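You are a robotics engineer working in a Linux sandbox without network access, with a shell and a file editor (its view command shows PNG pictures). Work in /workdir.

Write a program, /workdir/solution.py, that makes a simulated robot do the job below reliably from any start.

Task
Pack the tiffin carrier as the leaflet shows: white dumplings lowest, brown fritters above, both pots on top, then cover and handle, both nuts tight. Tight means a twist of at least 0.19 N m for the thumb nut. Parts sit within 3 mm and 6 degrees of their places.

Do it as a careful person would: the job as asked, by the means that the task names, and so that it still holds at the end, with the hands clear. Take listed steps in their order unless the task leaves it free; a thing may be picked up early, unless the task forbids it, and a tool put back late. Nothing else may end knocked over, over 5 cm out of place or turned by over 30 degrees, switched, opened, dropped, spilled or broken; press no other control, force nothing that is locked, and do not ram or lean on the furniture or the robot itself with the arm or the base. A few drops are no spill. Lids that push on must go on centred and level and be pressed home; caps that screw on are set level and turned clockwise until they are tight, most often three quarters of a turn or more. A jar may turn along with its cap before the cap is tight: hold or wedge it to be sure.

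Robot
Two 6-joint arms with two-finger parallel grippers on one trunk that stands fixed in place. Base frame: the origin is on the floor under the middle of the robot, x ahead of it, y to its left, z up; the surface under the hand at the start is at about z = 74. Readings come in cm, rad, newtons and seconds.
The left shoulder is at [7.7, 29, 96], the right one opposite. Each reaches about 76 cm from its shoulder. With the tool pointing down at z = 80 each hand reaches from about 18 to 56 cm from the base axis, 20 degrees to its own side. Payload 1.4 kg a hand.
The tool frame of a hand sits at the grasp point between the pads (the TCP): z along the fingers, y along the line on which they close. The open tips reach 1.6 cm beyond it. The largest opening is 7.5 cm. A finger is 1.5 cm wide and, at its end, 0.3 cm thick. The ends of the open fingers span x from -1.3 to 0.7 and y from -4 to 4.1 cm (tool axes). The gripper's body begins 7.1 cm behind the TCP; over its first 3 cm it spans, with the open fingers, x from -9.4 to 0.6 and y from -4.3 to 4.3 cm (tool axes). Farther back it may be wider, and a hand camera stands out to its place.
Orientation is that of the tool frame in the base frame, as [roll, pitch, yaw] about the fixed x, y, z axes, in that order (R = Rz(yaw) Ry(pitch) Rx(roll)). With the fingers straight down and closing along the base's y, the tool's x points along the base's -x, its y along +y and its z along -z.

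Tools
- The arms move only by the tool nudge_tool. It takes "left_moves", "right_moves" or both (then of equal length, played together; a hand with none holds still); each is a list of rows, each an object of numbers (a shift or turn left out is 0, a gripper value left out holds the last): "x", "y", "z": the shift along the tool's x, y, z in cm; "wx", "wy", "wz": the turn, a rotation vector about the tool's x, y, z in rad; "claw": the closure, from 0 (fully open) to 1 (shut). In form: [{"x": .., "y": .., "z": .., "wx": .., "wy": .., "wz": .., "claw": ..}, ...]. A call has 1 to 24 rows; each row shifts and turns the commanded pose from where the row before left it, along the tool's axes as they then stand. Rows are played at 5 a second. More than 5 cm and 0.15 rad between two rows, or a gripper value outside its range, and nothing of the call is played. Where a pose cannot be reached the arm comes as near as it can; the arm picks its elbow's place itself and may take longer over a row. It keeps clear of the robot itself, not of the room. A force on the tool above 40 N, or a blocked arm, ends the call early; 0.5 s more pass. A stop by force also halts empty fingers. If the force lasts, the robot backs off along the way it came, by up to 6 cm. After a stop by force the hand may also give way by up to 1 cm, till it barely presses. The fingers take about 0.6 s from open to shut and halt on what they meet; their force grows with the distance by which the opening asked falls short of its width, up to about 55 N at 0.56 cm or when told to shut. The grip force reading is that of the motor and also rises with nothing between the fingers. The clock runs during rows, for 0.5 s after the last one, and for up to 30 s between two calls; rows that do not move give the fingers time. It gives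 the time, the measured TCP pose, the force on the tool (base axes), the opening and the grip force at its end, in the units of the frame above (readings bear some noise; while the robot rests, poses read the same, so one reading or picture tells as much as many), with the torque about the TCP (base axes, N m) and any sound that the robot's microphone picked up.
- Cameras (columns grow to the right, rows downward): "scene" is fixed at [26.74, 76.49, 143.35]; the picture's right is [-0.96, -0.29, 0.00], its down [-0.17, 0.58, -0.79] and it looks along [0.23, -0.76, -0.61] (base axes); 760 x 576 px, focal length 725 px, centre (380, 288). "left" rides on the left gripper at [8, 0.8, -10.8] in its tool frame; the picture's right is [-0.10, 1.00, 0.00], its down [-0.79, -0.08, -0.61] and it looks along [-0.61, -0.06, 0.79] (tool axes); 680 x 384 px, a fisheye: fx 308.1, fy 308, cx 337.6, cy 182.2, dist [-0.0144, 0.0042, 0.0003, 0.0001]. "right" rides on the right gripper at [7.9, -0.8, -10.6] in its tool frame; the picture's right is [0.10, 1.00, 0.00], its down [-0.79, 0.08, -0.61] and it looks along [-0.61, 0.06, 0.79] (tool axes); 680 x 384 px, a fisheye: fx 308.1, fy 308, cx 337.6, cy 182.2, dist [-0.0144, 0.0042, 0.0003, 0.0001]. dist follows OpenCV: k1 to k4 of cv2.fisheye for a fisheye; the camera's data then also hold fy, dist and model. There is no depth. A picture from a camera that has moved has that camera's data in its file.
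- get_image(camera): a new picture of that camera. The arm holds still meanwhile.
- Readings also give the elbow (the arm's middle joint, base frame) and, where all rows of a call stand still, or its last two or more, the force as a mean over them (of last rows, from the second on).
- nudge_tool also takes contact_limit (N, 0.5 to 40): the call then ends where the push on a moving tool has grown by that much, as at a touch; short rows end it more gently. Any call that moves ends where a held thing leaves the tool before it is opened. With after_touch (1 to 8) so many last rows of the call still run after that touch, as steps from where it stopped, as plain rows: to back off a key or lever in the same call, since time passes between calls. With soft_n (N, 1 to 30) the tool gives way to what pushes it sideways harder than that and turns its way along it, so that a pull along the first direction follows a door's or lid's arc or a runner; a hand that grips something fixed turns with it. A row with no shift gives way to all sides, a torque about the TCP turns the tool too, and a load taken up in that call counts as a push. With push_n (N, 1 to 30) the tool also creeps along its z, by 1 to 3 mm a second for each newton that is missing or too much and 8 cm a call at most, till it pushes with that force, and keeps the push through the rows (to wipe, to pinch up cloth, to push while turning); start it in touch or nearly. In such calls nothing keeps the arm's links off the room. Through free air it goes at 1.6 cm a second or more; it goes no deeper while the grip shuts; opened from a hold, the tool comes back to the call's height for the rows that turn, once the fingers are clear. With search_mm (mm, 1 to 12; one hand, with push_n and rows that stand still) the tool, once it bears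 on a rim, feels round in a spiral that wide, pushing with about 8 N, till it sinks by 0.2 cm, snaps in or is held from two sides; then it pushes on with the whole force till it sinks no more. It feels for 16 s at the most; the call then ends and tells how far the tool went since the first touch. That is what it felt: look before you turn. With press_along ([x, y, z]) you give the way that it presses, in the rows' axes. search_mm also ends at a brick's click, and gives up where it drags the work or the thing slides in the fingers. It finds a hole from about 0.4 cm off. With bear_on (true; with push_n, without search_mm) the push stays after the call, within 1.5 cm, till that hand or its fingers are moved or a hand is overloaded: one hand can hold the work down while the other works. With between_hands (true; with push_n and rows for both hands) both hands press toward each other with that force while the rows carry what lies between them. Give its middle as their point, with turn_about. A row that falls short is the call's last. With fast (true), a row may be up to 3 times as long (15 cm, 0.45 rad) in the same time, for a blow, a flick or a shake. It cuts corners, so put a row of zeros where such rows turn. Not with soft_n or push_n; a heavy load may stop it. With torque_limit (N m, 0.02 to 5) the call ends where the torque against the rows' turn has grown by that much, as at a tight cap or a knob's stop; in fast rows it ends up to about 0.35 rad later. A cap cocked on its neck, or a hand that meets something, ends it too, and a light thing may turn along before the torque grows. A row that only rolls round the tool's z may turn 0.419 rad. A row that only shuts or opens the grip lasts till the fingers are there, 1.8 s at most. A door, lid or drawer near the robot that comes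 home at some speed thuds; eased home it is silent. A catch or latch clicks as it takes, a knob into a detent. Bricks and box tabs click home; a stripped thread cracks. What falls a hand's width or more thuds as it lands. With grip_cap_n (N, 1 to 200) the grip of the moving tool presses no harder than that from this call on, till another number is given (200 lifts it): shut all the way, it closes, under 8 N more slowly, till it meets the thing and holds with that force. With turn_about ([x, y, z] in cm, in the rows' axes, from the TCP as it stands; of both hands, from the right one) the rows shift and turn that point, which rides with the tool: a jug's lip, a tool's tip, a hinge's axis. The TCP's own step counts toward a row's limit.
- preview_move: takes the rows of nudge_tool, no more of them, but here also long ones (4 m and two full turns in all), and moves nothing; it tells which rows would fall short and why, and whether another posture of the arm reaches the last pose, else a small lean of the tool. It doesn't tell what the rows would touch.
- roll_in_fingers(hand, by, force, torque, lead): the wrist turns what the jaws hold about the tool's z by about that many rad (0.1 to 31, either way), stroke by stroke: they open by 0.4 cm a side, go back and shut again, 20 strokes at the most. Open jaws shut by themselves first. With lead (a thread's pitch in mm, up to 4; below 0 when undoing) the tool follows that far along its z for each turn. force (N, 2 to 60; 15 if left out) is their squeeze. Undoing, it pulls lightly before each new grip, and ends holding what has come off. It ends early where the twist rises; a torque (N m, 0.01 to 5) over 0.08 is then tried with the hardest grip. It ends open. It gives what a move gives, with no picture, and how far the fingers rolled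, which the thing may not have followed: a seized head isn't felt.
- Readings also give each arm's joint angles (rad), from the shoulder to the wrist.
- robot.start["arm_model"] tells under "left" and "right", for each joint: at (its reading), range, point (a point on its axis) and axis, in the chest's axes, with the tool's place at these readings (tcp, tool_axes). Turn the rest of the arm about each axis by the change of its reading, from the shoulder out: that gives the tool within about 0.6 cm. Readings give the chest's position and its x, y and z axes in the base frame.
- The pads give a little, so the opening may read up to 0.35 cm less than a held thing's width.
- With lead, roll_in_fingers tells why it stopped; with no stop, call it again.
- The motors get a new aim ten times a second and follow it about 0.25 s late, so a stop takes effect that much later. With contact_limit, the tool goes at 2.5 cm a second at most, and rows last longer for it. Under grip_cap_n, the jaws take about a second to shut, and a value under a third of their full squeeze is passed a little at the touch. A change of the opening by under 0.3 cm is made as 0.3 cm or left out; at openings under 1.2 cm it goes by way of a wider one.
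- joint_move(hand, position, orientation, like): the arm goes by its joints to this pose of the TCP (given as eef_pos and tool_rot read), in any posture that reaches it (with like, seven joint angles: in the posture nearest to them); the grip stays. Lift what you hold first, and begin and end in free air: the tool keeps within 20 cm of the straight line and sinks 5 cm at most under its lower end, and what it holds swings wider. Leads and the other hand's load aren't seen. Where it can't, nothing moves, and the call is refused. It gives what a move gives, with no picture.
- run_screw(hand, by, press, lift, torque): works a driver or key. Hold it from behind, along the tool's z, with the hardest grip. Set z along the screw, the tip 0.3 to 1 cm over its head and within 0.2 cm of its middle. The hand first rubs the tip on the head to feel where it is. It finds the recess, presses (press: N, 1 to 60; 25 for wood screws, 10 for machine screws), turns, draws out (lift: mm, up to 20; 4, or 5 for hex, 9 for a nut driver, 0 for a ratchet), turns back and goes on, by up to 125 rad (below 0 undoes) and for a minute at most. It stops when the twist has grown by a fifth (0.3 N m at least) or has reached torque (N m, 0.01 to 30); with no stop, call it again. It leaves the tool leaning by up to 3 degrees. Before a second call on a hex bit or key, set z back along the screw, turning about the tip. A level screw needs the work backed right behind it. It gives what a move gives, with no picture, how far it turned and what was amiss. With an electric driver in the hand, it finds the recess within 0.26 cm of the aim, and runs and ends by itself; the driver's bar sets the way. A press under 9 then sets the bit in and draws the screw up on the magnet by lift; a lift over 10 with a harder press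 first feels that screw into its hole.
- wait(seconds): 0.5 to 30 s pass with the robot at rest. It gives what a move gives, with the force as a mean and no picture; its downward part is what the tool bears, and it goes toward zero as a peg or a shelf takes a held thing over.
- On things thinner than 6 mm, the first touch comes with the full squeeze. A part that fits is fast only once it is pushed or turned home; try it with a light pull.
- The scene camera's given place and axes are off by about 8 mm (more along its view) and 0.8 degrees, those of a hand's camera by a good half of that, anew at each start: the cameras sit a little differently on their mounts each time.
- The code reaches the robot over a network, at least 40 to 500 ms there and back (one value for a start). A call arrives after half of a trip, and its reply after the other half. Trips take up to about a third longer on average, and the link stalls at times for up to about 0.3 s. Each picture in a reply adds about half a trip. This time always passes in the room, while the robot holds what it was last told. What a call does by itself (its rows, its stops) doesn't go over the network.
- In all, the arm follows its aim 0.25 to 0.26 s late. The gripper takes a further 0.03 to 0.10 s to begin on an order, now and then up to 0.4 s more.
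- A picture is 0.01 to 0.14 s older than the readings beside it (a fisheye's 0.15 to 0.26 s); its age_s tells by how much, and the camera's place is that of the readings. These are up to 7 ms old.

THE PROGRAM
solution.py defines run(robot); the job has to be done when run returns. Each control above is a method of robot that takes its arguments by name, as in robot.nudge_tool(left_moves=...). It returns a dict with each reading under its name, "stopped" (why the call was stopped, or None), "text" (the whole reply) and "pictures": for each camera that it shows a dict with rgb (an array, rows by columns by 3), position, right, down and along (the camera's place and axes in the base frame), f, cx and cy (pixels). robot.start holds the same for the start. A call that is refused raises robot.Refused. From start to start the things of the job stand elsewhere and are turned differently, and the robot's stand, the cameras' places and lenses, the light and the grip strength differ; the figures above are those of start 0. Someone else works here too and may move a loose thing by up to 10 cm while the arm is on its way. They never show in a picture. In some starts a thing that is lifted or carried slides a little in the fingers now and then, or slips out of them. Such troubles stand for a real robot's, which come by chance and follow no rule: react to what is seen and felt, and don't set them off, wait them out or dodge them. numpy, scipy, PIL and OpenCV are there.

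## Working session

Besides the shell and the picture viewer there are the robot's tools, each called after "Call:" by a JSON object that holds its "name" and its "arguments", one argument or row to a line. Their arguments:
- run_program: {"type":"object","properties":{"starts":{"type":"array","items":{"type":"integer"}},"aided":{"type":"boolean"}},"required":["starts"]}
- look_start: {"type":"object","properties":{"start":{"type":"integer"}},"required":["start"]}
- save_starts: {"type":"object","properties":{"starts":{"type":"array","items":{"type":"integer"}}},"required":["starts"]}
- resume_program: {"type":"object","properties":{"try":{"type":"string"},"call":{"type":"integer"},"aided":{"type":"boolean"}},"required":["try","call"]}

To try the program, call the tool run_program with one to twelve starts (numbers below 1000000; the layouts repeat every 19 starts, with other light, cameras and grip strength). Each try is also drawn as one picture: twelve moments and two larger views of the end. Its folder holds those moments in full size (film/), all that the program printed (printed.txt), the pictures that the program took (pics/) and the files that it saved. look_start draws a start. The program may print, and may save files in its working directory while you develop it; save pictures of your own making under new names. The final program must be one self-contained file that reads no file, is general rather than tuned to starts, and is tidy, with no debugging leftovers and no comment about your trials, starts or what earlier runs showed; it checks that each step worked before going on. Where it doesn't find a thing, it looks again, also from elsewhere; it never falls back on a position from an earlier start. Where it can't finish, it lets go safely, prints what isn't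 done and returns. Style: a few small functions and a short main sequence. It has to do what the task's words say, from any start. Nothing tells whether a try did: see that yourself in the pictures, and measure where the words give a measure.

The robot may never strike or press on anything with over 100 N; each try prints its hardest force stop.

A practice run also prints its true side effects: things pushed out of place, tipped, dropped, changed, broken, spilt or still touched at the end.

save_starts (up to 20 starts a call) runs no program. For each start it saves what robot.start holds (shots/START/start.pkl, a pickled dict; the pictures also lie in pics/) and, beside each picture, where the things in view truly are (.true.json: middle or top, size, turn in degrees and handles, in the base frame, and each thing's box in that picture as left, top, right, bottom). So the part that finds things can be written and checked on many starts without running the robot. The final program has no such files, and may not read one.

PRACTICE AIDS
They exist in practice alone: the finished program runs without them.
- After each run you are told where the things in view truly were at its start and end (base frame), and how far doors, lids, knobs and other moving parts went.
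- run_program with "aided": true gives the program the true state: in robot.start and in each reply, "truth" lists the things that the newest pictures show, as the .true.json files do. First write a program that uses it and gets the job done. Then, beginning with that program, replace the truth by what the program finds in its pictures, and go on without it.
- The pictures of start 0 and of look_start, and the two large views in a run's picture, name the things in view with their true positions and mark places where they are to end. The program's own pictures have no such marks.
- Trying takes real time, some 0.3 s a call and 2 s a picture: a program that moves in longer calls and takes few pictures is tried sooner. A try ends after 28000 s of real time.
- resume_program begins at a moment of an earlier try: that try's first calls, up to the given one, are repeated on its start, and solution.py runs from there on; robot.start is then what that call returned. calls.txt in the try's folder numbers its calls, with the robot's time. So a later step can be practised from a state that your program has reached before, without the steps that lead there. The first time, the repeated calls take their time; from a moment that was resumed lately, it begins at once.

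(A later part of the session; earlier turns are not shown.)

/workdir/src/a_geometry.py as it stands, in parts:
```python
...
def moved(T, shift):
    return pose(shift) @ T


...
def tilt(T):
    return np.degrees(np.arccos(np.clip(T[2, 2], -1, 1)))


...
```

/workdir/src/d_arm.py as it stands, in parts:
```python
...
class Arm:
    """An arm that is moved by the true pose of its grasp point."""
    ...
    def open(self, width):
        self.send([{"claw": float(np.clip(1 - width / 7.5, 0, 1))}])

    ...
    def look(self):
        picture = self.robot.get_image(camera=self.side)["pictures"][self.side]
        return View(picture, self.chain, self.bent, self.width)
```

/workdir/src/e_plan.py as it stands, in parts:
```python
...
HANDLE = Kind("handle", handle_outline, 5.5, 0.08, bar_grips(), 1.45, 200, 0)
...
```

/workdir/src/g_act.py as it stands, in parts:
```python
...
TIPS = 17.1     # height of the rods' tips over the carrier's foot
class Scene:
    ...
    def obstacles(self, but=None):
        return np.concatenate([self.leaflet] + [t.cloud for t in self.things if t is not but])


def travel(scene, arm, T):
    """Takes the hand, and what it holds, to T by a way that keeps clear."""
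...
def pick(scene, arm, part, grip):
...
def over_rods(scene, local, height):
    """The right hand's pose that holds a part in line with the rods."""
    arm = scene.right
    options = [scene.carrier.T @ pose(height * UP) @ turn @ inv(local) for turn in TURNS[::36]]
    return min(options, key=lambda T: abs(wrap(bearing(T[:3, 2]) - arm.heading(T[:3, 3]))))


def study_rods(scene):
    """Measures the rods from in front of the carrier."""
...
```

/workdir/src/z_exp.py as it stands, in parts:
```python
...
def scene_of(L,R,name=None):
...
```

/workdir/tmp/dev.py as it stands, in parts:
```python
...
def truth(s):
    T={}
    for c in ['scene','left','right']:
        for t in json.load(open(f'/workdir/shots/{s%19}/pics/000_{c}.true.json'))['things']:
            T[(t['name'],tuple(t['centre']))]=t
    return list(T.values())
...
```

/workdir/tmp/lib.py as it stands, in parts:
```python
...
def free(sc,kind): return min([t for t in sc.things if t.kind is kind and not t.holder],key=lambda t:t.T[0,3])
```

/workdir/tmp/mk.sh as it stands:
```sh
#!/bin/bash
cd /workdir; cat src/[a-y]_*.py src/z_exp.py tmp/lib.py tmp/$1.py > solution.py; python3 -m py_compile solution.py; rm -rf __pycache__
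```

```bash
cd /workdir; cat src/e_plan.py src/g_act.py
```

```text
# ---------------------------------------------------------------- the things and how to hold them

TURNS = np.array([pose(R=yawed(a)) for a in range(0, 360, 5)])
LEANS = range(12, 53, 4)
CORNER = np.array([0.6, 0, 1.6])        # the lowest corner of a leaning finger, in the tool frame


def round_grips(low):
    """Grips across an upright cylinder, with the fingers down to a height: by heading and lean."""
    return TURNS[:, None] @ np.array([pose([0, 0, low], aim(0, lean)) @ pose(-CORNER) for lean in LEANS])


def wall_grips():
    return TURNS[:, None] @ np.array([pose([6.88, 0, 2.5], aim(side, lean)) @ pose(-CORNER)
                                      for side in (-90, 90) for lean in range(24, 57, 4)])


def bar_grips():
    def grip(heading, lean, side):
        z = aim(heading, lean)[:, 2]
        y = side * unit(np.cross(z, [1, 0, 0]))
        return pose([0, 0, 4.7], np.c_[np.cross(y, z), y, z]) @ pose([0.6, 0, -0.3])
    return np.array([[grip(a, lean, side) for side in (-1, 1) for lean in LEANS] for a in range(0, 360, 5)])


class Kind:
    """What all things of one sort have in common."""

    def __init__(self, name, outline, height, mass, grips, width, force, under=None):
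        self.name, self.outline, self.height, self.mass, self.grips = name, outline, height, mass, grips
        self.width, self.force, self.under, self.lugged = width, force, under, under is not None
        eyes = [[0, 1, 99.0]] + [60 * toward(a) + [0, 0, 5] for a in (0, 90, 180, 270)]
        cloud = np.concatenate([outline(np.array(eye))[:, :3] for eye in eyes])
        self.cloud = cloud[np.unique((cloud / 0.35).round(), axis=0, return_index=True)[1]]


CARRIER = Kind("carrier", carrier_outline, 17.1, 0, None, 0, 0, 0)
FOUR = Kind("four-well tier", tier_outline, 4.55, 0.2, wall_grips(), 0.2, 200, 3.33)
TWO = Kind("two-well tier", tier_outline, 4.55, 0.2, wall_grips(), 0.2, 200, 3.33)
COVER = Kind("cover", cover_outline, 2.3, 0.1, round_grips(1.35), 2.1, 200, 0)
HANDLE = Kind("handle", handle_outline, 5.5, 0.08, bar_grips(), 1.45, 200, 0)
DUMPLING = Kind("dumpling", ball_outline, 3.3, 0.02, round_grips(0.8), 3.4, 3)
FRITTER = Kind("fritter", ball_outline, 3.3, 0.02, round_grips(0.8), 3.4, 3)
POT = Kind("pot", pot_outline, 3.6, 0.05, round_grips(2.4), 4.85, 30)
NUT = Kind("nut", nut_outline, 1.6, 0.02, round_grips(0.5), 2.55, 200)


class Thing:
    """A thing of the job. It lies free, or it rides on a holder: an arm or the carrier."""

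    def __init__(self, kind, T):
        self.kind = kind
        self.put(T)

    def put(self, T, holder=None):
        self.holder, self.local = holder, inv(holder.T) @ T if holder else T

    @property
    def T(self):
        return self.holder.T @ self.local if self.holder else self.local

    @property
    def cloud(self):
        return apply(self.T, self.kind.cloud)


# ---------------------------------------------------------------- choosing grips

HAND = np.array([(x, y, z) for x in np.linspace(-9.4, 0.6, 5) for y in (-4.5, 0, 4.5) for z in range(-22, -6, 3)]
                + [(x * (2.8 - z), y, z) for x in (0, -0.65) for y in (-2, 2) for z in (-4, -1.5, 1.5)] + [(8.5, 0, -11.5)])


def strain(arm, T):
    """The cost of tool poses: it grows toward the arm's limits and is infinite beyond them."""
    chain = arm.chain
    T = inv(chain.level) @ T
    z = T[..., :3, 2]
    wrist = (T @ [-4.4, 0, -16.5, 1])[..., :3] - chain.base - chain.errors[6:9]
    out = unit(wrist * [1, 1, 0])
    side = np.cross(UP, out)
    ahead = unit(np.cross(z, side))
    down = np.cross(side, ahead)
    fourth = wrist - 7.37 * down - 2.0 * out - 4.1 * UP
    span = norm(fourth)
    forearm = np.arctan2(fourth[..., 2], (fourth * out).sum(-1)) - np.arccos(np.clip((span - 62 / span) / 50.4, 0, 1))
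    pitch = np.degrees(forearm - np.arctan2(down[..., 2], (down * out).sum(-1))) - 13.7
    roll = np.degrees(np.arccos(np.clip(-(T[..., :3, 0] * ahead).sum(-1), -1, 1)))
    yaw = np.degrees(np.arcsin(np.clip((z * side).sum(-1), -1, 1)))
    loads = np.array([np.maximum(span - 42, 0) / 8.7, np.maximum(30 - span, 0) / 12, pitch / 82, yaw / 68, roll / 110]) ** 4
    return np.where(loads.max(0) < 1, loads.sum(0), np.inf)


def hand_room(arm, T, points, opening=None, ground=75.3):
    """The least distance of points from the hand at T; without an opening the fingers don't count."""
    x, y, z = apply(inv(T), points).T
    y = abs(y)
    lens = apply(arm.chain.camera @ step(arm.chain.errors[9:]), [0, 0, -1])
    room = np.minimum(np.max([x - 0.6, -9.4 - x, y - 4.5, z + 7.1, -22 - z], 0), norm(points - apply(T, lens)) - 1.9)
    if opening is not None:
        thick = np.interp(z, [-7.1, -3.4, -0.9, 1.6], [2.4, 1.75, 0.7, 0.3])
        room = np.minimum(room, np.max([z - 1.6, -7.1 - z, x - 0.6, 0.84 * (0.646 * z - 1.81 - x),
                                        opening / 2 - y, y - opening / 2 - thick], 0))
    return min(room.min(initial=9), apply(T, lens)[2] - 1.9 - ground)


def grip_costs(arm, kind, T, obstacles, opening, rises=(0, 4)):
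    """The cost of each grip on a thing at T, for a hand that comes and leaves from above."""
    hands = T @ kind.grips
    cost = sum(strain(arm, pose(UP * rise) @ hands) for rise in rises) / len(rises)
    near, own = obstacles[norm(obstacles - T[:3, 3]) < 27], apply(T, kind.cloud)
    for k in map(tuple, np.argwhere(np.isfinite(cost))):
        room = min([hand_room(arm, moved(hands[k], UP * rise), near, opening) for rise in rises]
                   + [hand_room(arm, hands[k], own)])
        cost[k] += 0.25 / room if room > 0.05 else np.inf
    if kind.outline is tier_outline:
        cost[abs(wrap(np.arange(0, 360, 5), 180)) < 24] = np.inf
    return cost + 1 + kind.grips[..., 2, 2]


def alike(kind, cost):
    """For each grip, the least cost among the grips that are the same on this thing."""
    if not kind.lugged:
        return np.broadcast_to(cost.min(0), cost.shape)
    twin = np.roll(cost, 36, 0)
    return np.minimum(cost, np.roll(twin, len(LEANS), 1) if kind is HANDLE else twin)


def thread_costs(scene, part, seat):
    """The cost of each grip for sliding a part down the rods, in view of the hand's camera."""
    kind, way = part.kind, TIPS - part.kind.under + 1 - seat
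    cost = grip_costs(scene.right, kind, scene.carrier.T @ pose(seat * UP), scene.obstacles(part), kind.width + 1.2,
                      (0, way / 2, way))
    return alike(kind, np.where(kind.grips[..., 2, 2] < -0.7, cost, np.inf))


def best(cost):
    return np.unravel_index(cost.argmin(), cost.shape)


def meeting(scene, kind, give, take):
    """The left hand's grip, the right hand's, and where in the air a tier goes from one to the other."""
    grips = kind.grips.reshape(-1, 4, 4)
    give, take = give.ravel(), take.ravel()
    lefts, rights = (np.argsort(cost)[:min(150, np.isfinite(cost).sum())] for cost in (give, take))
    if not len(lefts) or not len(rights):
        return None
    middle = scene.carrier.T[:3, 3]
    spots = [(x, y, 83) for x in (30, 35, 40) for y in (-12, -4, 4, 12, 20) if norm(middle[:2] - (x, y)) > 23]
    places = np.array([pose(spot) @ turn for spot in spots for turn in TURNS[::2]])
    hands = [places @ grips[k, None] for k in (lefts, rights)]
    left, right = (strain(arm, T) + np.where((T @ [0, 0, -20, 1])[..., 1] * side > 8, 0, np.inf)
                   for arm, T, side in zip((scene.left, scene.right), hands, (1, -1)))
    cost = left[:, None] + right + (give[lefts, None] + take[rights])[..., None]
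    least = cost.min(2)
    for i, j in zip(*np.unravel_index(least.argsort(None)[:np.isfinite(least).sum()], least.shape)):
        G, H = grips[lefts[i]], grips[rights[j]]
        if norm(G[:3, 3] - H[:3, 3]) > 9 and hand_room(scene.left, G, apply(H, HAND), 2, -99) > 3.5:
            return least[i, j], G, H, places[cost[i, j].argmin()]


# ---------------------------------------------------------------- getting about

TIPS = 17.1     # height of the rods' tips over the carrier's foot


class Scene:
    """The two arms and the things of the job."""

    def __init__(self, robot):
        self.left, self.right = Arm(robot, "left"), Arm(robot, "right")
        self.things, self.carrier, self.leaflet = [], None, np.zeros((0, 3))

    def other(self, arm):
        return self.left if arm is self.right else self.right

    def held(self, arm):
        return next((t for t in self.things if t.holder is arm), None)

    def obstacles(self, but=None):
        return np.concatenate([self.leaflet] + [t.cloud for t in self.things if t is not but])


def travel(scene, arm, T):
    """Takes the hand, and what it holds, to T by a way that keeps clear."""
    load = scene.held(arm)
    obstacles = np.r_[scene.obstacles(load), apply(scene.other(arm).T, HAND)]
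    tree = cKDTree(obstacles)

    def room(hand):
        near = obstacles[tree.query_ball_point(apply(hand, [0, 0, -8]), 20)]
        cloud = apply(hand @ load.local, load.kind.cloud[::3]) if load else hand[None, :3, 3]
        return min(hand_room(arm, hand, near, arm.width), tree.query(cloud)[0].min(), cloud[:, 2].min() - 75.2)

    def lifted(hand, rise, back):
        return moved(hand, rise * UP - back * toward(arm.heading(hand[:3, 3])))

    ways, enough = [], min(2.5, 0.9 * room(arm.T), 0.9 * room(T))
    for rise, back in ((0, 0), (4, 0), (4, 5), (8, 0), (8, 6), (13, 4), (13, 12), (4, 14), (18, 16)):
        for stops in ([lifted(arm.T, rise, back)], [lifted(T, rise, back)],
                      [lifted(arm.T, rise, back), lifted(T, rise, back)]) if rise else ([],):
            angles = [arm.chain.motors(stop) for stop in stops] + [arm.motors(T)]
            if all(q is not None for q in angles):
                path = [arm.chain.hand(q) for a, b in zip([arm.q] + angles, angles) for q in np.linspace(a, b, 14)[1:]]
                ways.append((min(map(room, path[:-1])), stops))
                if ways[-1][0] >= enough:
                    return arm.go(*stops, T, pace=3 if load else 4.5)
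    arm.go(*max(ways, key=lambda way: way[0])[1], T, pace=3)


def park(scene, arm):
    travel(scene, arm, arm.at([24, 1.45 * arm.chain.base[1], 100], 15))


def make_way(scene, arm, T):
    """Parks the other arm if it is near T or beyond it."""
    other = scene.other(arm)
    if not scene.held(other) and (other.T[1, 3] - T[1, 3]) * np.sign(other.chain.base[1]) < 18:
        park(scene, other)


def lower(arm, T, within=0.1):
    """Comes down onto T from straight above."""
    arm.line(moved(T, 1.2 * UP))
    arm.settle(moved(T, 1.2 * UP), 0.15, 2, 0.4)
    arm.line(moved(T, 0.45 * UP), lag=arm.lag)
    arm.settle(moved(T, 0.35 * UP), within, 4, 0.2)
    arm.line(T, lag=arm.lag)


def wiggle(arm, T, about, radius, lag):
    """Circles round T in a widening and closing spiral, and turns a little about a point."""
    shares = np.linspace(0, 1, 23)[1:]
    arm.line(*[pose(about + radius * np.sin(np.pi * s) * toward(1000 * s), yawed(5 * radius * np.sin(4 * np.pi * s)))
               @ pose(-about) @ T for s in shares], lag=lag)


# ---------------------------------------------------------------- handling

def refit(thing, views, spread, least=0.45):
    T, share = search(thing.kind.outline, thing.T, views, spread)
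    print('   refit',thing.kind.name,T[:3,3],'by',twist(inv(thing.T)@T)*[1,1,1,57,57,57],round(share,2))
    if share < least:
        raise Trouble(f"the {thing.kind.name} is not where it was expected")
    thing.put(T, thing.holder)


def gape(kind):
    return min(kind.width + (2.4 if kind.lugged else 1.6), 7.5)


def check_hold(arm, part):
    """Finds how a part sits in the hand."""
    print('   width',arm.width)
    if not max(part.kind.width - 0.7, 0.08) < arm.width < part.kind.width + 0.45:
        raise Trouble(f"the {part.kind.name} is not in the hand")
    spread = [0.3, 0.3, 0.3, 4, 4, 5] if part.kind.lugged else [0.12, 0.12, 0.12, 3, 3, 0.1]
    view = arm.look()
    T, share = search(part.kind.outline, part.T, [view], spread, tries=6)
    for pivot in (10, -10, 20, -20, 30, -30, 40, -40):
        for slide in (0, 0.5):
            if share < 0.65:
                slid = arm.T @ step(np.array([0, 0, slide, 0, np.radians(pivot), 0])) @ part.local
                T, share = max((T, share), search(part.kind.outline, slid, [view], spread, tries=2), key=lambda f: f[1])
    print('   hold',part.kind.name,T[:3,3],round(tilt(T),1),'by',twist(inv(part.T)@T)*[1,1,1,57,57,57],round(share,2))
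    if share < 0.4:
        raise Trouble(f"the {part.kind.name} sits oddly in the hand")
    part.put(T, arm)


def pick(scene, arm, part, grip):
    make_way(scene, arm, part.T @ grip)
    arm.open(gape(part.kind))
    travel(scene, arm, moved(part.T @ grip @ pose([0, 0, -2]), 4 * UP))
    refit(part, [arm.look()], [0.5, 0.5, 0.5, 4, 4, 5] if part.holder else [0.3, 0.3, 0.15, 1, 1, 2])
    lower(arm, part.T @ grip)
    arm.shut(part.kind.force)
    giver = part.holder
    part.put(arm.T @ inv(grip), arm)
    arm.bear(part.kind.mass, part.local[:3, 3])
    if giver:
        giver.bear(0)
        giver.open(2.4)
        giver.line(moved(giver.T @ pose([0, 0, -3]), 3.5 * UP))
    else:
        arm.line(moved(arm.T, 4 * UP))
    check_hold(arm, part)


def let_go(scene, arm, part, holder=None):
    arm.bear(0)
    arm.open(max(part.kind.width + 0.8, 1.4))
    part.put(part.T, holder)
    arm.line(moved(arm.T, 4.5 * UP))


def sight_rods(scene, view, spread, part=None):
    """Measures where the rods are, from those stretches of them that the camera sees."""
    carrier = scene.carrier
    parts = [t for t in scene.things if t.holder is carrier and t.kind.lugged] + [part] * bool(part)

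    def outline(eye):
        o = rods_outline(eye)
        for t in parts:
            z = (inv(carrier.T) @ t.T)[2, 3]
            o = o[abs(o[:, 2] - z - t.kind.under + 0.2) > 0.8]
            o = past(o, eye, 7.2, z, z + (4.6 if t.kind.under else 0.5))
        return o

    T, share = search(outline, carrier.T, [view], [spread, spread, 0.01, 0.05, 0.05, 4 * spread], 0.6, 6)
    print('   rods by',twist(inv(carrier.T)@T)*[1,1,1,57,57,57],round(share,2),len(outline(apply(inv(T),view.T[:3,3]))))
    if share > 0.4:
        carrier.put(T)
    return share > 0.4


def over_rods(scene, local, height):
    """The right hand's pose that holds a part in line with the rods."""
    arm = scene.right
    options = [scene.carrier.T @ pose(height * UP) @ turn @ inv(local) for turn in TURNS[::36]]
    return min(options, key=lambda T: abs(wrap(bearing(T[:3, 2]) - arm.heading(T[:3, 3]))))


def study_rods(scene):
    """Measures the rods from in front of the carrier."""
    arm, foot = scene.right, scene.carrier.T[:3, 3]
    ahead = toward(wrap(bearing(scene.carrier.T[:3, 1]), 180))
    travel(scene, arm, pose(foot + 19.5 * UP - 6 * ahead, aim(bearing(ahead), 36)))
    if not sight_rods(scene, arm.look(), 0.4):
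        raise Trouble("the carrier is not where it was expected")


def thread(scene, part, seat):
    """Slides a part's lugs down the rods, till it sits at a height over the carrier's foot."""
    arm, carrier = scene.right, scene.carrier
    top = TIPS - part.kind.under

    def hand(height):
        return over_rods(scene, part.local, height)

    def height():
        print('   holes',(apply(inv(carrier.T) @ part.T, [[ROD, 0, 0], [-ROD, 0, 0]]) - [0,0,top]).round(2).tolist(),'lag',np.degrees(arm.lag).round(1))
        return apply(inv(carrier.T) @ part.T, [[ROD, 0, 0], [-ROD, 0, 0]])[:, 2].max()

    def coax(below, lag=0):
        for radius in (0.15, 0.3, 0.45):
            if height() > below:
                wiggle(arm, hand(max(height() - 0.4, seat)), carrier.T[:3, 3], radius, lag + arm.push(1))
        return height() <= below

    front = -carrier.T[:3, 1] * np.sign(carrier.T[0, 1])
    travel(scene, arm, moved(hand(top + 2.5), 10 * front))
    check_hold(arm, part)
    arm.line(moved(hand(top + 1.8), 2 * front), hand(top + 1.2))
    for attempt in range(4):
        arm.settle(hand(top + 0.8), 0.15, 3, 0.3)
        view = arm.look()
        refit(part, [view], [0.2, 0.2, 0.2, 2, 2, 2])
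        sight_rods(scene, view, 0.1 if attempt == 0 else 0.25, part)
        arm.line(hand(top + 0.4), lag=arm.lag)
        arm.settle(hand(top + 0.2), 0.06, 6, 0.1)
        lag = arm.lag
        height()
        arm.line(hand(top - 0.4), lag=lag + arm.push(0.3), pace=0.2)
        if coax(top - 0.8, lag):
            break
        arm.line(hand(top + 1.6))
    else:
        raise Trouble(f"the {part.kind.name} does not go onto the rods")
    for goal in np.linspace(top - 1, seat, int((top - seat) / 3) + 2)[1:]:
        arm.line(hand(goal), lag=arm.push(1), pace=0.8)
        coax(goal + 0.6)
    let_go(scene, arm, part, carrier)


def nest(scene, part, tier, well):
    """Sets a ball or a pot into a well of the topmost tier."""
    arm, kind = scene.right, part.kind
    cost, drop = nest_costs(scene, part, tier.T @ pose(well))
    lean = abs(kind.grips[0, :, 2, 2] - part.local[2, 2]).argmin()
    grip = kind.grips[cost[:, lean].argmin(), lean]
    turn = min(TURNS, key=lambda turn: norm(rotvec(turn[:3, :3].T @ grip[:3, :3] @ part.local[:3, :3])))
    print('   nest',best(cost),cost.min(),drop)

    def hand(height):
        return tier.T @ pose(well + height * UP) @ turn @ inv(part.local)

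    travel(scene, arm, hand(6))
    refit(tier, [arm.look()], [0.3, 0.3, 0.2, 0.7, 0.7, 2], 0.35)
    lower(arm, hand(drop))
    arm.look()
    let_go(scene, arm, part, tier)
    arm.line(moved(arm.T, 3 * UP))
    arm.look()


def nest_costs(scene, part, T):
    for drop in (0.05, 0.4, 0.8, 1.2):
        cost = grip_costs(scene.right, part.kind, moved(T, drop * UP), scene.obstacles(part), part.kind.width + 0.6, (0, 3, 6))
        if cost.min() < 3:
            break
    return cost, drop
```

```bash
cd /workdir; cat src/z_exp.py tmp/lib.py tmp/x8.py tmp/x10.py tmp/dev.py tmp/vs.py
```

```text
import pickle, sys, os, time
np.set_printoptions(precision=2,suppress=True,linewidth=160)
LOG=[]
class Spy:
    def __init__(s,robot): s.r=robot; s.start=robot.start; s.Refused=robot.Refused; s.truth={}; s.n=0; s.cmd={}; s.prev=robot.start; s.tr=open('trace.txt','w'); s.note(robot.start)
    def note(s,r):
        s.last=r.get('truth') or []
    def __getattr__(s,k):
        def f(**kw):
            r=getattr(s.r,k)(**kw); s.n+=1; s.note(r)
            if k=='nudge_tool':
                for side in ('left','right'):
                    if side+'_moves' in kw:
                        C=s.cmd.get(side); C=read_pose(s.prev if 'left_eef_pos' in s.prev else r,side) if C is None else C
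                        for w in kw[side+'_moves']: C=C@step(np.array([w.get(a,0.) for a in('x','y','z','wx','wy','wz')]))
                        if r.get('stopped'): C=read_pose(r,side)
                        s.cmd[side]=C; P=read_pose(r,side)
                        print(s.n,'/'.join(sys._getframe(i).f_code.co_name for i in (3,4)),side[0],len(kw[side+'_moves']),P[:3,3],'lag',P[:3,3]-C[:3,3],np.degrees(rotvec(P[:3,:3]@C[:3,:3].T)).round(1),'F',r[side+'_wrist_force'],'M',r[side+'_ft_torque'],'w',r[side+'_gripper_width'],r[side+'_finger_force'],file=s.tr,flush=True)
            if 'left_eef_pos' in r: s.prev=r
            if r.get('stopped'): print('   STOP',s.n,r['stopped'])
            for l in r.get('text','').split('\n'):
                if l and not l.startswith(('t:','left_','right_','chest','right joints','left joints')) and k!='get_image': print('   ',s.n,l[:300])
            return r
        return f
def setup(robot,s=0):
    sys.stdout=open('out.txt','w')
    spy=Spy(robot); now=robot.start
    spy.start=pickle.load(open(f'/workdir/shots/{s}/start.pkl','rb'))
    L,R=Arm(spy,'left'),Arm(spy,'right')
    E=pickle.load(open(f'/workdir/tmp/err{s}.pkl','rb'))
    for A in (L,R):
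        A.chain.errors=E[A.side]; A.chain.level=E['level']
        A.take(now if 'left_eef_pos' in now else robot.wait(seconds=.5)); A.aimed=A.q
    return spy,L,R
KN={'four':FOUR,'two-':TWO,'rice':DUMPLING,'unni':FRITTER,'chut':POT,'carrier c':COVER,'carry':HANDLE,'tiff':CARRIER,'thumb':NUT}
def true_things(s):
    import json
    T={}
    for c in ['scene','left','right']:
        for t in json.load(open(f'/workdir/shots/{s%19}/pics/000_{c}.true.json'))['things']: T[(t['name'],tuple(t['centre']))]=t
    return [Thing([v for n,v in KN.items() if t['name'].startswith(n)][0],pose(t['centre'],yawed(t['yaw']))@pose([0,0,-t['size'][2]/2])) for t in T.values()]
_look=Arm.look
def look(A):
    v=_look(A); v.tag=sys._getframe(1).f_code.co_name; v.truth=A.robot.last; v.side=A.side; LOG.append(v)
    print('snap',len(LOG)-1,'call',A.robot.n,v.tag,A.side,A.T[:3,3],'w',A.width,[(t['name'][:9],t['centre'],t['yaw'],t['tilt']) for t in v.truth if any(k in t['name'] for k in SHOW) and norm(np.array(t['centre'])-A.T[:3,3])<NEAR])
    return v
Arm.look=look; SHOW=['']; NEAR=13; FOCUS=['']
def keep(scene,name='scene.pkl'):
    T=scene.things; code=lambda h: None if h is None else h.side if isinstance(h,Arm) else T.index(h)
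    pickle.dump([[(t.kind.name,t.local,code(t.holder)) for t in T],[(A.aimed,A.swing,(A.chain.mass,A.chain.centre)) for A in (scene.left,scene.right)]],open(name,'wb')); scene.left.robot.wait(seconds=.5); print('KEPT',name,'at call',scene.left.robot.n)
def scene_of(L,R,name=None):
    sc=Scene.__new__(Scene); sc.left,sc.right,sc.leaflet=L,R,np.zeros((0,3)); K={k.name:k for k in KN.values()}
    if name:
        D,E=pickle.load(open('/workdir/runs/'+name,'rb'))
        for A,e in zip((L,R),E): A.aimed,A.swing,(A.chain.mass,A.chain.centre)=e; L.robot.cmd[A.side]=A.chain.fk(A.aimed)
        sc.things=[Thing(K[n],T) for n,T,h in D]
        for t,(n,T,h) in zip(sc.things,D): t.holder=None if h is None else getattr(sc,h) if isinstance(h,str) else sc.things[h]
    else: sc.things=true_things(START)
    sc.carrier=[t for t in sc.things if t.kind is CARRIER][0]; return sc
def state(A,tag='',T=None):
    r=A.reply; s=A.side
    print(A.robot.n,tag,'at',A.T[:3,3],'' if T is None else ('miss',(A.T[:3,3]-T[:3,3]).round(2).tolist(),np.degrees(rotvec(A.T[:3,:3]@T[:3,:3].T)).round(1).tolist()),'F',r[s+'_wrist_force'],'M',r[s+'_ft_torque'],'w',A.width,r[s+'_finger_force'])
def finish():
    pickle.dump([v.__dict__|{'chain':v.chain.__dict__,'tones':None,'mask':None} for v in LOG],open('views.pkl','wb')); sys.stdout.close(); sys.stdout=sys.__stdout__
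def run(robot):
    so=sys.stdout
    try: main(*setup(robot,START))
    except Exception:
        import traceback; traceback.print_exc(file=sys.stdout)
    finish(); sys.stdout=so
START=0
def lugged(sc,part,seat):
    study_rods(sc); L,R=sc.left,sc.right; kind=part.kind; top=TIPS-kind.under+1-seat; t0=time.time()
    put=thread_costs(sc,part,seat)
    both_=put+grip_costs(R,kind,part.T,sc.obstacles(part),gape(kind))
    if np.isfinite(both_.min()):
        print('direct',both_.min(),best(both_));  pick(sc,R,part,kind.grips[best(both_)])
    else:
        c,G,H,M=meeting(sc,kind,grip_costs(L,kind,part.T,sc.obstacles(part),gape(kind)),put); print('meet',c,G[:3,3],H[:3,3],M[:3,3],bearing(M[:3,0]),np.degrees(np.arccos(-G[2,2])),np.degrees(np.arccos(-H[2,2])),time.time()-t0)
        pick(sc,L,part,G); travel(sc,L,M@inv(part.local)); check_hold(L,part); pick(sc,R,part,H); park(sc,L)
    thread(sc,part,seat)

def loose(sc,part,tier,well):
    L,R=sc.left,sc.right; kind=part.kind; t0=time.time()
    get=grip_costs(R,kind,part.T,sc.obstacles(part),gape(kind))
    get=get+alike(kind,nest_costs(sc,part,tier.T@pose(well))[0])
    print('loose',kind.name,part.T[:3,3],get.min(),best(get),time.time()-t0)
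    pick(sc,R,part,kind.grips[best(get)]); nest(sc,part,tier,well)
def balls(sc,kind,tier):
    wells=sorted([np.array([x,y,.55]) for x in(-2.47,2.47) for y in(-2.47,2.47)],key=lambda w:-norm(apply(tier.T,w)-sc.right.chain.base))
    for w in wells:
        loose(sc,min([t for t in sc.things if t.kind is kind and not t.holder],key=lambda t:t.T[0,3]),tier,w)
def free(sc,kind): return min([t for t in sc.things if t.kind is kind and not t.holder],key=lambda t:t.T[0,3])

SHOW=['tier','carr','nut']
def main(robot,L,R):
    sc=scene_of(L,R,'019_start0/s4.pkl')
    lugged(sc,free(sc,HANDLE),15.1); study_rods(sc); keep(sc,'s5.pkl')
    for p,lean,turn in (([47,5,86],20,0),([44,8,83],30,20),([46,8,82],35,-25)):
        travel(sc,R,R.at(p,lean,turn)); R.look()
SHOW=['carrying']; NEAR=30
def main(robot,L,R):
    sc=scene_of(L,R,'019_start0/s4.pkl'); part=free(sc,HANDLE)
    pick(sc,R,part,HANDLE.grips[63,8]); T=R.T
    for i in range(2): R.take(robot.wait(seconds=4)); R.look()
    for d in ([-5,0,2],[-10,0,6],[-12,5,10],[-12,10,12]):
        R.line(moved(T,np.array(d,float))); R.look(); print(np.degrees(rotvec(R.T[:3,:3]@T[:3,:3].T)))
    T=R.T
    for a in (20,40,60):
        R.line(pose(T[:3,3],yawed(a)@T[:3,:3])); R.look()
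import sys,pickle,json,glob,os,time
for _f in sorted(glob.glob('/workdir/src/[a-y]_*.py')): exec(compile(open(_f).read(),_f,'exec'))
from scipy.optimize import least_squares
np.set_printoptions(precision=2,suppress=True,linewidth=160)
def truth(s):
    T={}
    for c in ['scene','left','right']:
        for t in json.load(open(f'/workdir/shots/{s%19}/pics/000_{c}.true.json'))['things']:
            T[(t['name'],tuple(t['centre']))]=t
    return list(T.values())
def start(s): return pickle.load(open(f'/workdir/shots/{s}/start.pkl','rb'))
def circ(r,n=48,z=0):
    a=np.linspace(0,2*np.pi,n,endpoint=False); return np.c_[r*np.cos(a),r*np.sin(a),np.full(n,z)]
def dots(m,uv,col=(0,255,255),s=1,o=(0,0),r=0):
    for u in np.atleast_2d(uv):
        if np.isfinite(u).all() and abs(u).max()<5000: cv2.circle(m,(int(round((u[0]-o[0]+.5)*s-.5)),int(round((u[1]-o[1]+.5)*s-.5))),r,col,-1)
def sheet(t,cols,name='tmp/sheet.png'):
    h=max(a.shape[0] for a in t); w=max(a.shape[1] for a in t)
    t=[cv2.copyMakeBorder(a if a.ndim==3 else cv2.cvtColor(a,cv2.COLOR_GRAY2BGR),0,h-a.shape[0],0,w-a.shape[1],0) for a in t]
    while len(t)%cols: t.append(t[0]*0)
    cv2.imwrite('/workdir/'+name,np.vstack([np.hstack(t[i:i+cols]) for i in range(0,len(t),cols)]))
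def label(m,s): cv2.putText(m,str(s),(4,16),0,.55,(0,255,255),1); return m
def oldviews(run,s,chains=None):
    log=pickle.load(open(run+'/log.pkl','rb')); st=start(s)
    chains=chains or {k:Chain(st,k) for k in('left','right')}; V=[]; last={}
    for l in log:
        if l['cam']=='scene': continue
        c=chains[l['side']]; q=c.ik(l['T'],l['q']); q=l['q'] if q is None else q
        b=q+c.sag(q); b[0]-=np.clip(q[0]-last.get(l['side'],c.at[0]),-c.PLAY,c.PLAY); last[l['side']]=q[0]
        v=View(l['pic'],c,b,l['width']); v.log=l; V.append(v)
    return chains,V
def retone(v):
    lab = cv2.cvtColor(cv2.GaussianBlur(v.rgb.astype(np.float32) / 255, (0, 0), 0.6), cv2.COLOR_RGB2Lab)
    v.tones = np.dstack([lab[..., 0], 1.5 * cv2.GaussianBlur(lab[..., 1:], (0, 0), 0.6)])
    if not hasattr(v.chain,'level'): v.chain.level=np.eye(4)
    v.chain.mass,v.chain.centre=0,np.zeros(3)
    v.mask=v.clear(); return v
def ortho(v,T,w,h,res,grid=1.0,g=0.8):
    a,b=np.meshgrid(np.arange(-w/2,w/2,res),np.arange(h/2,-h/2,-res))
    px=v.pixel(apply(T,np.stack([a,b,0*a],-1))).astype(np.float32)
    m=cv2.remap((255*(v.rgb[...,::-1]/255.)**g).astype(np.uint8),px,None,cv2.INTER_CUBIC)
    if grid:
      for x in np.arange(-int(w/2),w/2,grid):
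        for y in np.arange(-int(h/2),h/2,grid): cv2.circle(m,(int(round((x+w/2)/res)),int(round((h/2-y)/res))),1 if (x%5 or y%5) else 2,(0,0,255),-1)
    return m
def views(run):
    out=[]; chains={}
    for d in pickle.load(open(run+'/views.pkl','rb')):
        v=View.__new__(View); v.__dict__.update(d)
        if v.side not in chains: c=chains[v.side]=Chain.__new__(Chain); c.__dict__.update(d['chain'])
        v.chain=chains[v.side]; out.append(retone(v))
    return out
def bgr(v,g=0.8): return np.ascontiguousarray((255*(v.rgb[...,::-1]/255.)**g).astype(np.uint8))
exec(open('tmp/dev.py').read())
V=views(sys.argv[1]); idx=eval(sys.argv[2]); cols=int(sys.argv[3]) if len(sys.argv)>3 else 2
sheet([label(np.ascontiguousarray(bgr(V[i])[::-1,::-1]),f'{i} {V[i].tag}') for i in idx],cols)
```

View /workdir/start0/pics/000_scene.png

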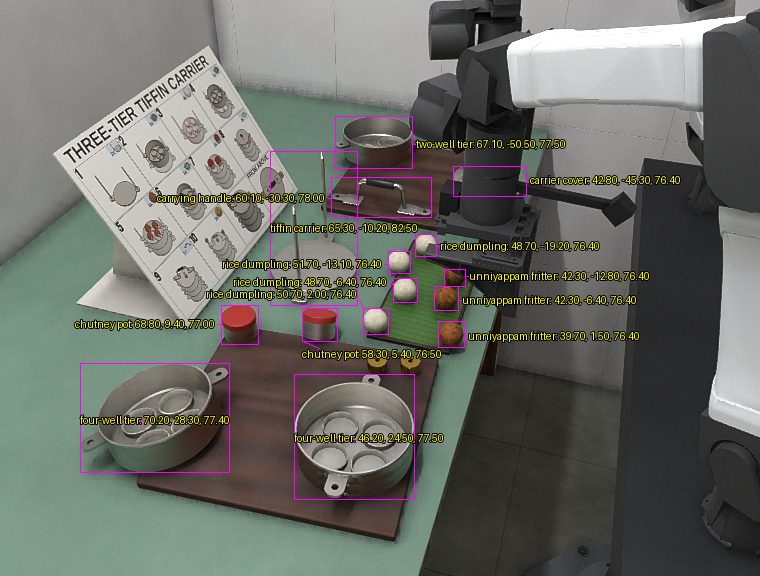

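```bash
cd /workdir; python3 -c "
exec(open('tmp/dev.py').read())
for s in range(19):
    T=truth(s)
    print(s,[ (t['name'][:7],t['centre'],t['yaw'],t['tilt']) for t in T if t['name'].startswith(('tiff','thumb'))])
print(truth(0)[0]); print([ (t['name'],t['size']) for t in truth(0)])
"; ls runs; cat runs/023_start0/printed.txt | head; ls runs/023_start0
```

```text
0 [('tiffin ', [65.3, -10.2, 82.5], -83.0, 0)]
1 [('tiffin ', [63.5, -18.2, 82.5], -73.0, 0)]
2 [('tiffin ', [51.5, 3.7, 82.5], -89.0, 0)]
3 [('tiffin ', [51.1, -13.9, 82.5], -92.0, 0)]
4 [('tiffin ', [51.9, -15.1, 82.5], -83.0, 0)]
5 [('tiffin ', [57.0, -10.7, 82.5], -90.0, 0)]
6 [('tiffin ', [65.0, -6.9, 82.5], -84.0, 0)]
7 [('tiffin ', [52.0, -12.8, 82.5], -92.0, 0)]
8 [('tiffin ', [66.6, -10.8, 82.5], -87.0, 0)]
9 [('tiffin ', [58.5, -13.5, 82.5], -100.0, 0)]
10 [('tiffin ', [61.5, -9.4, 82.5], -95.0, 0)]
11 [('tiffin ', [65.3, -15.4, 82.5], -89.0, 0)]
12 [('tiffin ', [65.0, -13.0, 82.5], -87.0, 0)]
13 [('tiffin ', [54.5, -7.7, 82.5], -90.0, 0)]
14 [('tiffin ', [53.2, -12.1, 82.5], -95.0, 0)]
15 [('tiffin ', [53.3, -11.2, 82.5], -105.0, 0)]
16 [('tiffin ', [57.4, -8.2, 82.5], -85.0, 0)]
17 [('tiffin ', [58.3, -1.8, 82.5], -87.0, 0)]
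18 [('tiffin ', [54.4, -7.6, 82.5], -101.0, 0)]
{'name': 'tiffin carrier', 'centre': [65.3, -10.2, 82.5], 'size': [19.2, 14.2, 17.1], 'yaw': -83.0, 'tilt': 0, 'foot_top_z': [74.0, 91.1], 'box': [323, 221, 410, 280]}
[('tiffin carrier', [19.2, 14.2, 17.1]), ('four-well tier', [19.0, 14.0, 4.6]), ('rice dumpling', [3.5, 3.5, 3.3]), ('rice dumpling', [3.5, 3.5, 3.3]), ('rice dumpling', [3.5, 3.5, 3.3]), ('rice dumpling', [3.5, 3.5, 3.3]), ('four-well tier', [19.0, 14.0, 4.6]), ('unniyappam fritter', [3.5, 3.5, 3.3]), ('unniyappam fritter', [3.5, 3.5, 3.3]), ('unniyappam fritter', [3.5, 3.5, 3.3]), ('unniyappam fritter', [3.5, 3.5, 3.3]), ('two-well tier', [19.0, 14.0, 4.6]), ('chutney pot', [4.9, 4.9, 3.6]), ('chutney pot', [4.9, 4.9, 3.6]), ('carrier cover', [19.0, 14.0, 2.4]), ('carrying handle', [19.0, 3.2, 5.6])]
002_start0
003_start0
004_start0
004_start3
005_start0
005_start1
005_start3
006_start0
007_start0
008_start0
009_start0
010_start0
011_start0
012_start0
013_start0
014_start0
015_start0
016_start0
017_start0
018_start0
019_start0
020_start0
021_start0
022_start0
023_start0
calls.txt
film
film.png
out.txt
pics
printed.txt
solution.py
trace.txt
views.pkl
```

```bash
cd /workdir; cat runs/022_start0/out.txt | cut -c1-260 | head -40; python3 tmp/vs.py runs/022_start0 "range(1,5)" 2
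```

```text
snap 0 call 2 study_rods right [ 59.62 -11.04  93.11] w 2.94 [('tiffin ca', [65.2, -9.9, 82.5], -86.0, 0), ('four-well', [65.1, -9.9, 81.7], 94.0, 0), ('two-well ', [65.2, -9.9, 86.3], -85.0, 0), ('carrier c', [65.2, -10.0, 89.8], 94.0, 0)]
   rods by [ 0.12  0.04  0.   -0.    0.01 -0.59] 0.93 76
direct 2.0388312508406923 (np.int64(63), np.int64(8))
snap 1 call 5 pick right [ 58.62 -29.14  85.87] w 3.84 [('carrying ', [60.1, -30.3, 78.0], 0.0, 0)]
   refit handle [ 60.24 -30.23  75.14] by [ 0.14  0.07 -0.06 -0.52 -0.35 -0.88] 0.73
   width 1.5
snap 2 call 17 check_hold right [ 59.83 -30.25  83.7 ] w 1.5 [('carrying ', [60.2, -30.4, 81.6], -1.0, 3)]
   hold handle [ 60.49 -30.25  78.7 ] 1.7 by [-0.05  0.04 -0.34  2.25  0.12  0.24] 0.76
   width 1.5
snap 3 call 20 check_hold right [ 55.4  -11.91  98.15] w 1.5 [('carrying ', [55.9, -11.8, 96.0], 86.0, 16)]
   hold handle [ 55.28 -10.54  93.25] 7.8 by [ 0.78  0.08  0.11 -0.04 -8.09  6.44] 0.42
snap 4 call 25 thread right [ 65.2  -10.71  96.91] w 1.5 [('two-well ', [65.2, -9.9, 86.3], -85.0, 0), ('carrier c', [65.2, -10.0, 89.8], 94.0, 0), ('carrying ', [65.7, -11.0, 95.0], 79.0, 23)]
   refit handle [ 65.18 -10.    91.94] by [ 0.01  0.11  0.08 -1.05  0.77  0.46] 0.33
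Traceback (most recent call last):
  File "solution.py", line 1106, in run
    try: main(*setup(robot,START))
         ~~~~^^^^^^^^^^^^^^^^^^^^^
  File "solution.py", line 1137, in main
    lugged(sc,free(sc,HANDLE),15.1); study_rods(sc); keep(sc,'s5.pkl')
    ~~~~~~^^^^^^^^^^^^^^^^^^^^^^^^^
  File "solution.py", line 1120, in lugged
    thread(sc,part,seat)
    ~~~~~~^^^^^^^^^^^^^^
  File "solution.py", line 994, in thread
    refit(part, [view], [0.2, 0.2, 0.2, 2, 2, 2])
    ~~~~~^^^^^^^^^^^^^^^^^^^^^^^^^^^^^^^^^^^^^^^^
  File "solution.py", line 880, in refit
    raise Trouble(f"the {thing.kind.name} is not where it was expected")
<run_path>.Trouble: the handle is not where it was expected
```

View /workdir/tmp/sheet.png

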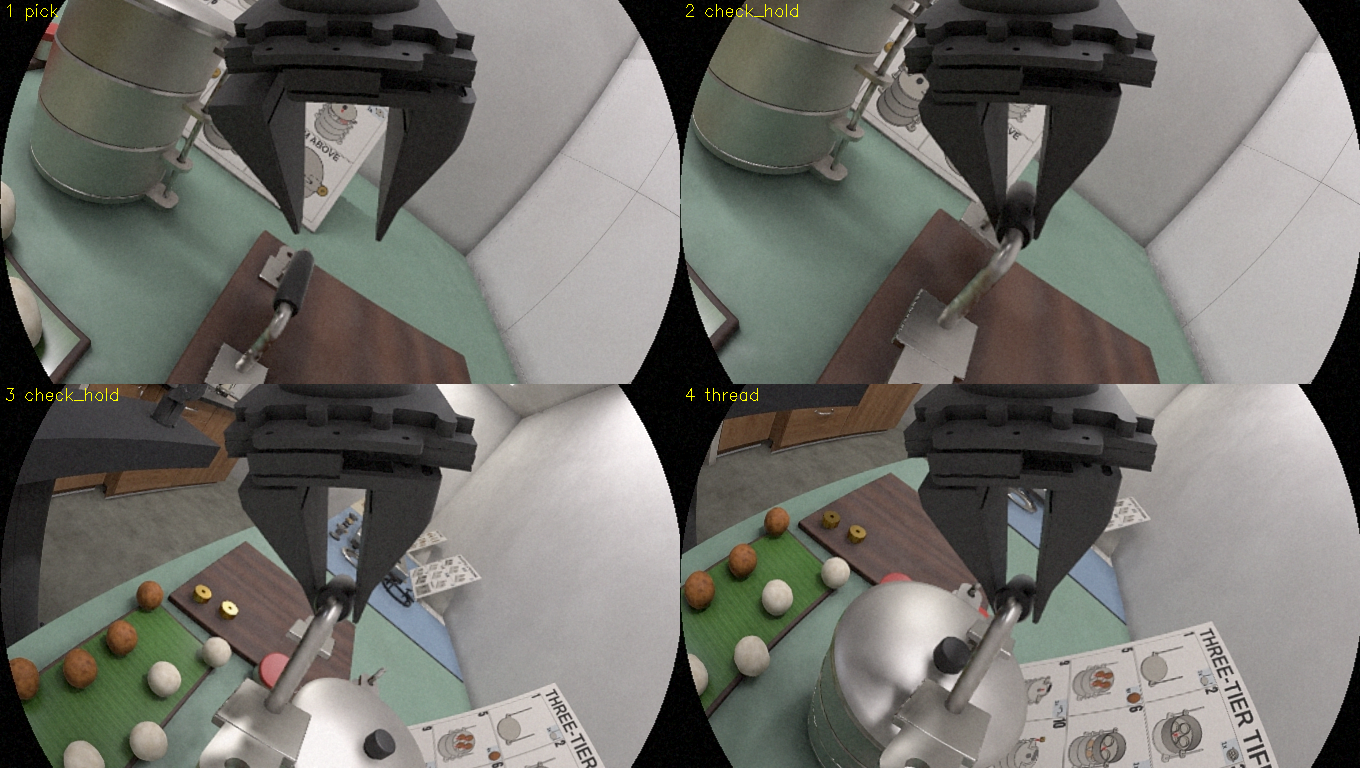

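```bash
cd /workdir; cat > tmp/x11.py <<'EOF'

SHOW=['carrying']; NEAR=30
def main(robot,L,R):
    sc=scene_of(L,R,'019_start0/s4.pkl'); part=free(sc,HANDLE)
    study_rods(sc)
    pick(sc,R,part,HANDLE.grips[63,8])
    play=Arm.play
    def chunks(A,angles,pace):
        for k in range(0,len(angles),3):
            play(A,angles[k:k+3],pace); A.look()
            d=cKDTree(sc.obstacles(part)).query(part.cloud)[0].min(); print('    model',part.T[:3,3],round(tilt(part.T),1),'room',round(d,1))
    Arm.play=chunks
    carrier=sc.carrier; front = -carrier.T[:3, 1] * np.sign(carrier.T[0, 1])
    travel(sc, R, moved(over_rods(sc,part.local,TIPS + 2.5), 10 * front))
EOF
tmp/mk.sh x11
```

```text
(no output)
```

Call:
{"name": "resume_program", "arguments": {
  "try": "019_start0",
  "call": 160,
  "aided": true
}}

```text
start 0: the program ran to its end; ended at 267 s after 30 calls; force stops 0; side effects: carrier handle is still touched; picture: runs/024_start0/film.png
truly, at the start (base frame, cm): tiffin carrier middle [65.3, -10.2, 82.5], turned -83.0 degrees; four-well tier middle [70.2, 28.3, 77.4], turned -128.0 degrees; rice dumpling middle [50.7, 2.0, 76.4], turned 171.0 degrees; rice dumpling middle [48.7, -6.4, 76.4], turned -90.0 degrees; rice dumpling middle [51.7, -13.1, 76.4], turned 3.0 degrees; rice dumpling middle [48.7, -19.2, 76.4], turned -90.0 degrees; four-well tier middle [46.2, 24.5, 77.5], turned -86.0 degrees; unniyappam fritter middle [39.7, 1.5, 76.4], turned 55.0 degrees; unniyappam fritter middle [42.3, -6.4, 76.4], turned -90.0 degrees; unniyappam fritter middle [42.3, -12.8, 76.4], turned -90.0 degrees; unniyappam fritter middle [39.7, -18.2, 76.4], turned 85.0 degrees; two-well tier middle [67.1, -50.5, 77.5], turned -131.0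 degrees; chutney pot middle [68.8, 9.4, 77.0], turned -74.0 degrees; chutney pot middle [58.3, 5.4, 76.5], turned -28.0 degrees; carrier cover middle [42.8, -45.3, 76.4], turned 105.0 degrees; carrying handle middle [60.1, -30.3, 78.0], turned 0.0 degrees
truly, at the end (base frame, cm): tiffin carrier middle [65.2, -9.9, 82.5], turned -86.0 degrees; four-well tier middle [65.1, -9.9, 81.7], turned 94.0 degrees; rice dumpling middle [50.7, 2.0, 76.4], turned 171.0 degrees; rice dumpling middle [48.7, -6.4, 76.4], turned -90.0 degrees; rice dumpling middle [51.7, -13.1, 76.4], turned 3.0 degrees; rice dumpling middle [48.7, -19.2, 76.4], turned -90.0 degrees; four-well tier middle [65.1, -9.9, 77.1], turned -85.0 degrees; unniyappam fritter middle [39.7, 1.5, 76.4], turned 55.0 degrees; unniyappam fritter middle [42.3, -6.4, 76.4], turned -90.0 degrees; unniyappam fritter middle [42.3, -12.8, 76.4], turned -90.0 degrees; unniyappam fritter middle [39.7, -18.2, 76.4], turned 85.0 degrees; two-well tier middle [65.2, -9.9, 86.3], turned -85.0 degrees; chutney pot middle [68.8, 9.4, 77.0], turned -74.0 degrees; chutney pot middle [58.3, 5.4, 76.5], turned -28.0 degrees; carrier cover middle [65.2, -10.0, 89.8], turned 94.0 degrees; carrying handle middle [55.9, -12.0, 96.3], turned 83.0 degrees
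```

```bash
cd /workdir; cut -c1-200 runs/024_start0/out.txt | tail -28
```

```text
snap 0 call 2 study_rods right [ 59.62 -11.04  93.11] w 2.94 [('carrying ', [60.1, -30.3, 78.0], 0.0, 0)]
   rods by [ 0.12  0.04  0.   -0.    0.01 -0.59] 0.93 76
snap 1 call 5 pick right [ 58.59 -29.15  85.89] w 3.84 [('carrying ', [60.1, -30.3, 78.0], 0.0, 0)]
   refit handle [ 60.23 -30.26  75.12] by [ 0.13  0.04 -0.08 -0.54 -0.4  -0.86] 0.71
   width 1.5
snap 2 call 12 check_hold right [ 59.82 -30.37  83.56] w 1.5 [('carrying ', [60.2, -30.4, 81.5], 0.0, 2)]
   hold handle [ 60.54 -30.3   78.65] 1.2 by [-0.01  0.14 -0.23  2.08  0.14  0.18] 0.77
snap 3 call 14 chunks right [ 59.93 -30.34  87.45] w 1.5 [('carrying ', [60.3, -30.4, 85.4], 0.0, 2)]
    model [ 60.63 -30.26  82.54] 1.2 room 9.2
snap 4 call 16 chunks right [ 59.88 -29.42  91.81] w 1.5 [('carrying ', [60.2, -29.4, 89.8], 5.0, 4)]
    model [ 60.38 -29.19  86.89] 3.0 room 7.7
snap 5 call 18 chunks right [ 59.73 -26.26  94.2 ] w 1.5 [('carrying ', [59.9, -25.9, 92.1], 23.0, 9)]
    model [ 59.72 -25.75  89.28] 8.0 room 2.1
snap 6 call 20 chunks right [ 59.65 -23.34  97.56] w 1.5 [('carrying ', [59.6, -23.8, 95.6], 34.0, 16)]
    model [ 59.43 -22.87  92.64] 8.6 room 1.2
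snap 7 call 22 chunks right [ 58.41 -17.66 100.56] w 1.5 [('carrying ', [58.4, -17.9, 98.6], 55.0, 20)]
    model [ 57.99 -17.08  95.66] 8.5 room 4.4
snap 8 call 24 chunks right [ 56.97 -14.15 103.93] w 1.5 [('carrying ', [57.2, -14.3, 102.1], 73.0, 19)]
    model [ 56.72 -13.58  99.02] 4.1 room 9.6
snap 9 call 26 chunks right [ 55.89 -11.92 103.91] w 1.5 [('carrying ', [56.2, -12.0, 102.1], 83.0, 19)]
    model [ 55.79 -11.28  99.  ] 0.8 room 10.3
snap 10 call 28 chunks right [ 55.94 -11.9   99.16] w 1.5 [('carrying ', [56.2, -11.9, 97.3], 83.0, 19)]
    model [ 55.85 -11.26  94.25] 0.8 room 5.7
snap 11 call 30 chunks right [ 55.64 -11.91  98.04] w 1.5 [('carrying ', [55.9, -12.0, 96.3], 83.0, 19)]
    model [ 55.55 -11.26  93.13] 0.7 room 4.7
```

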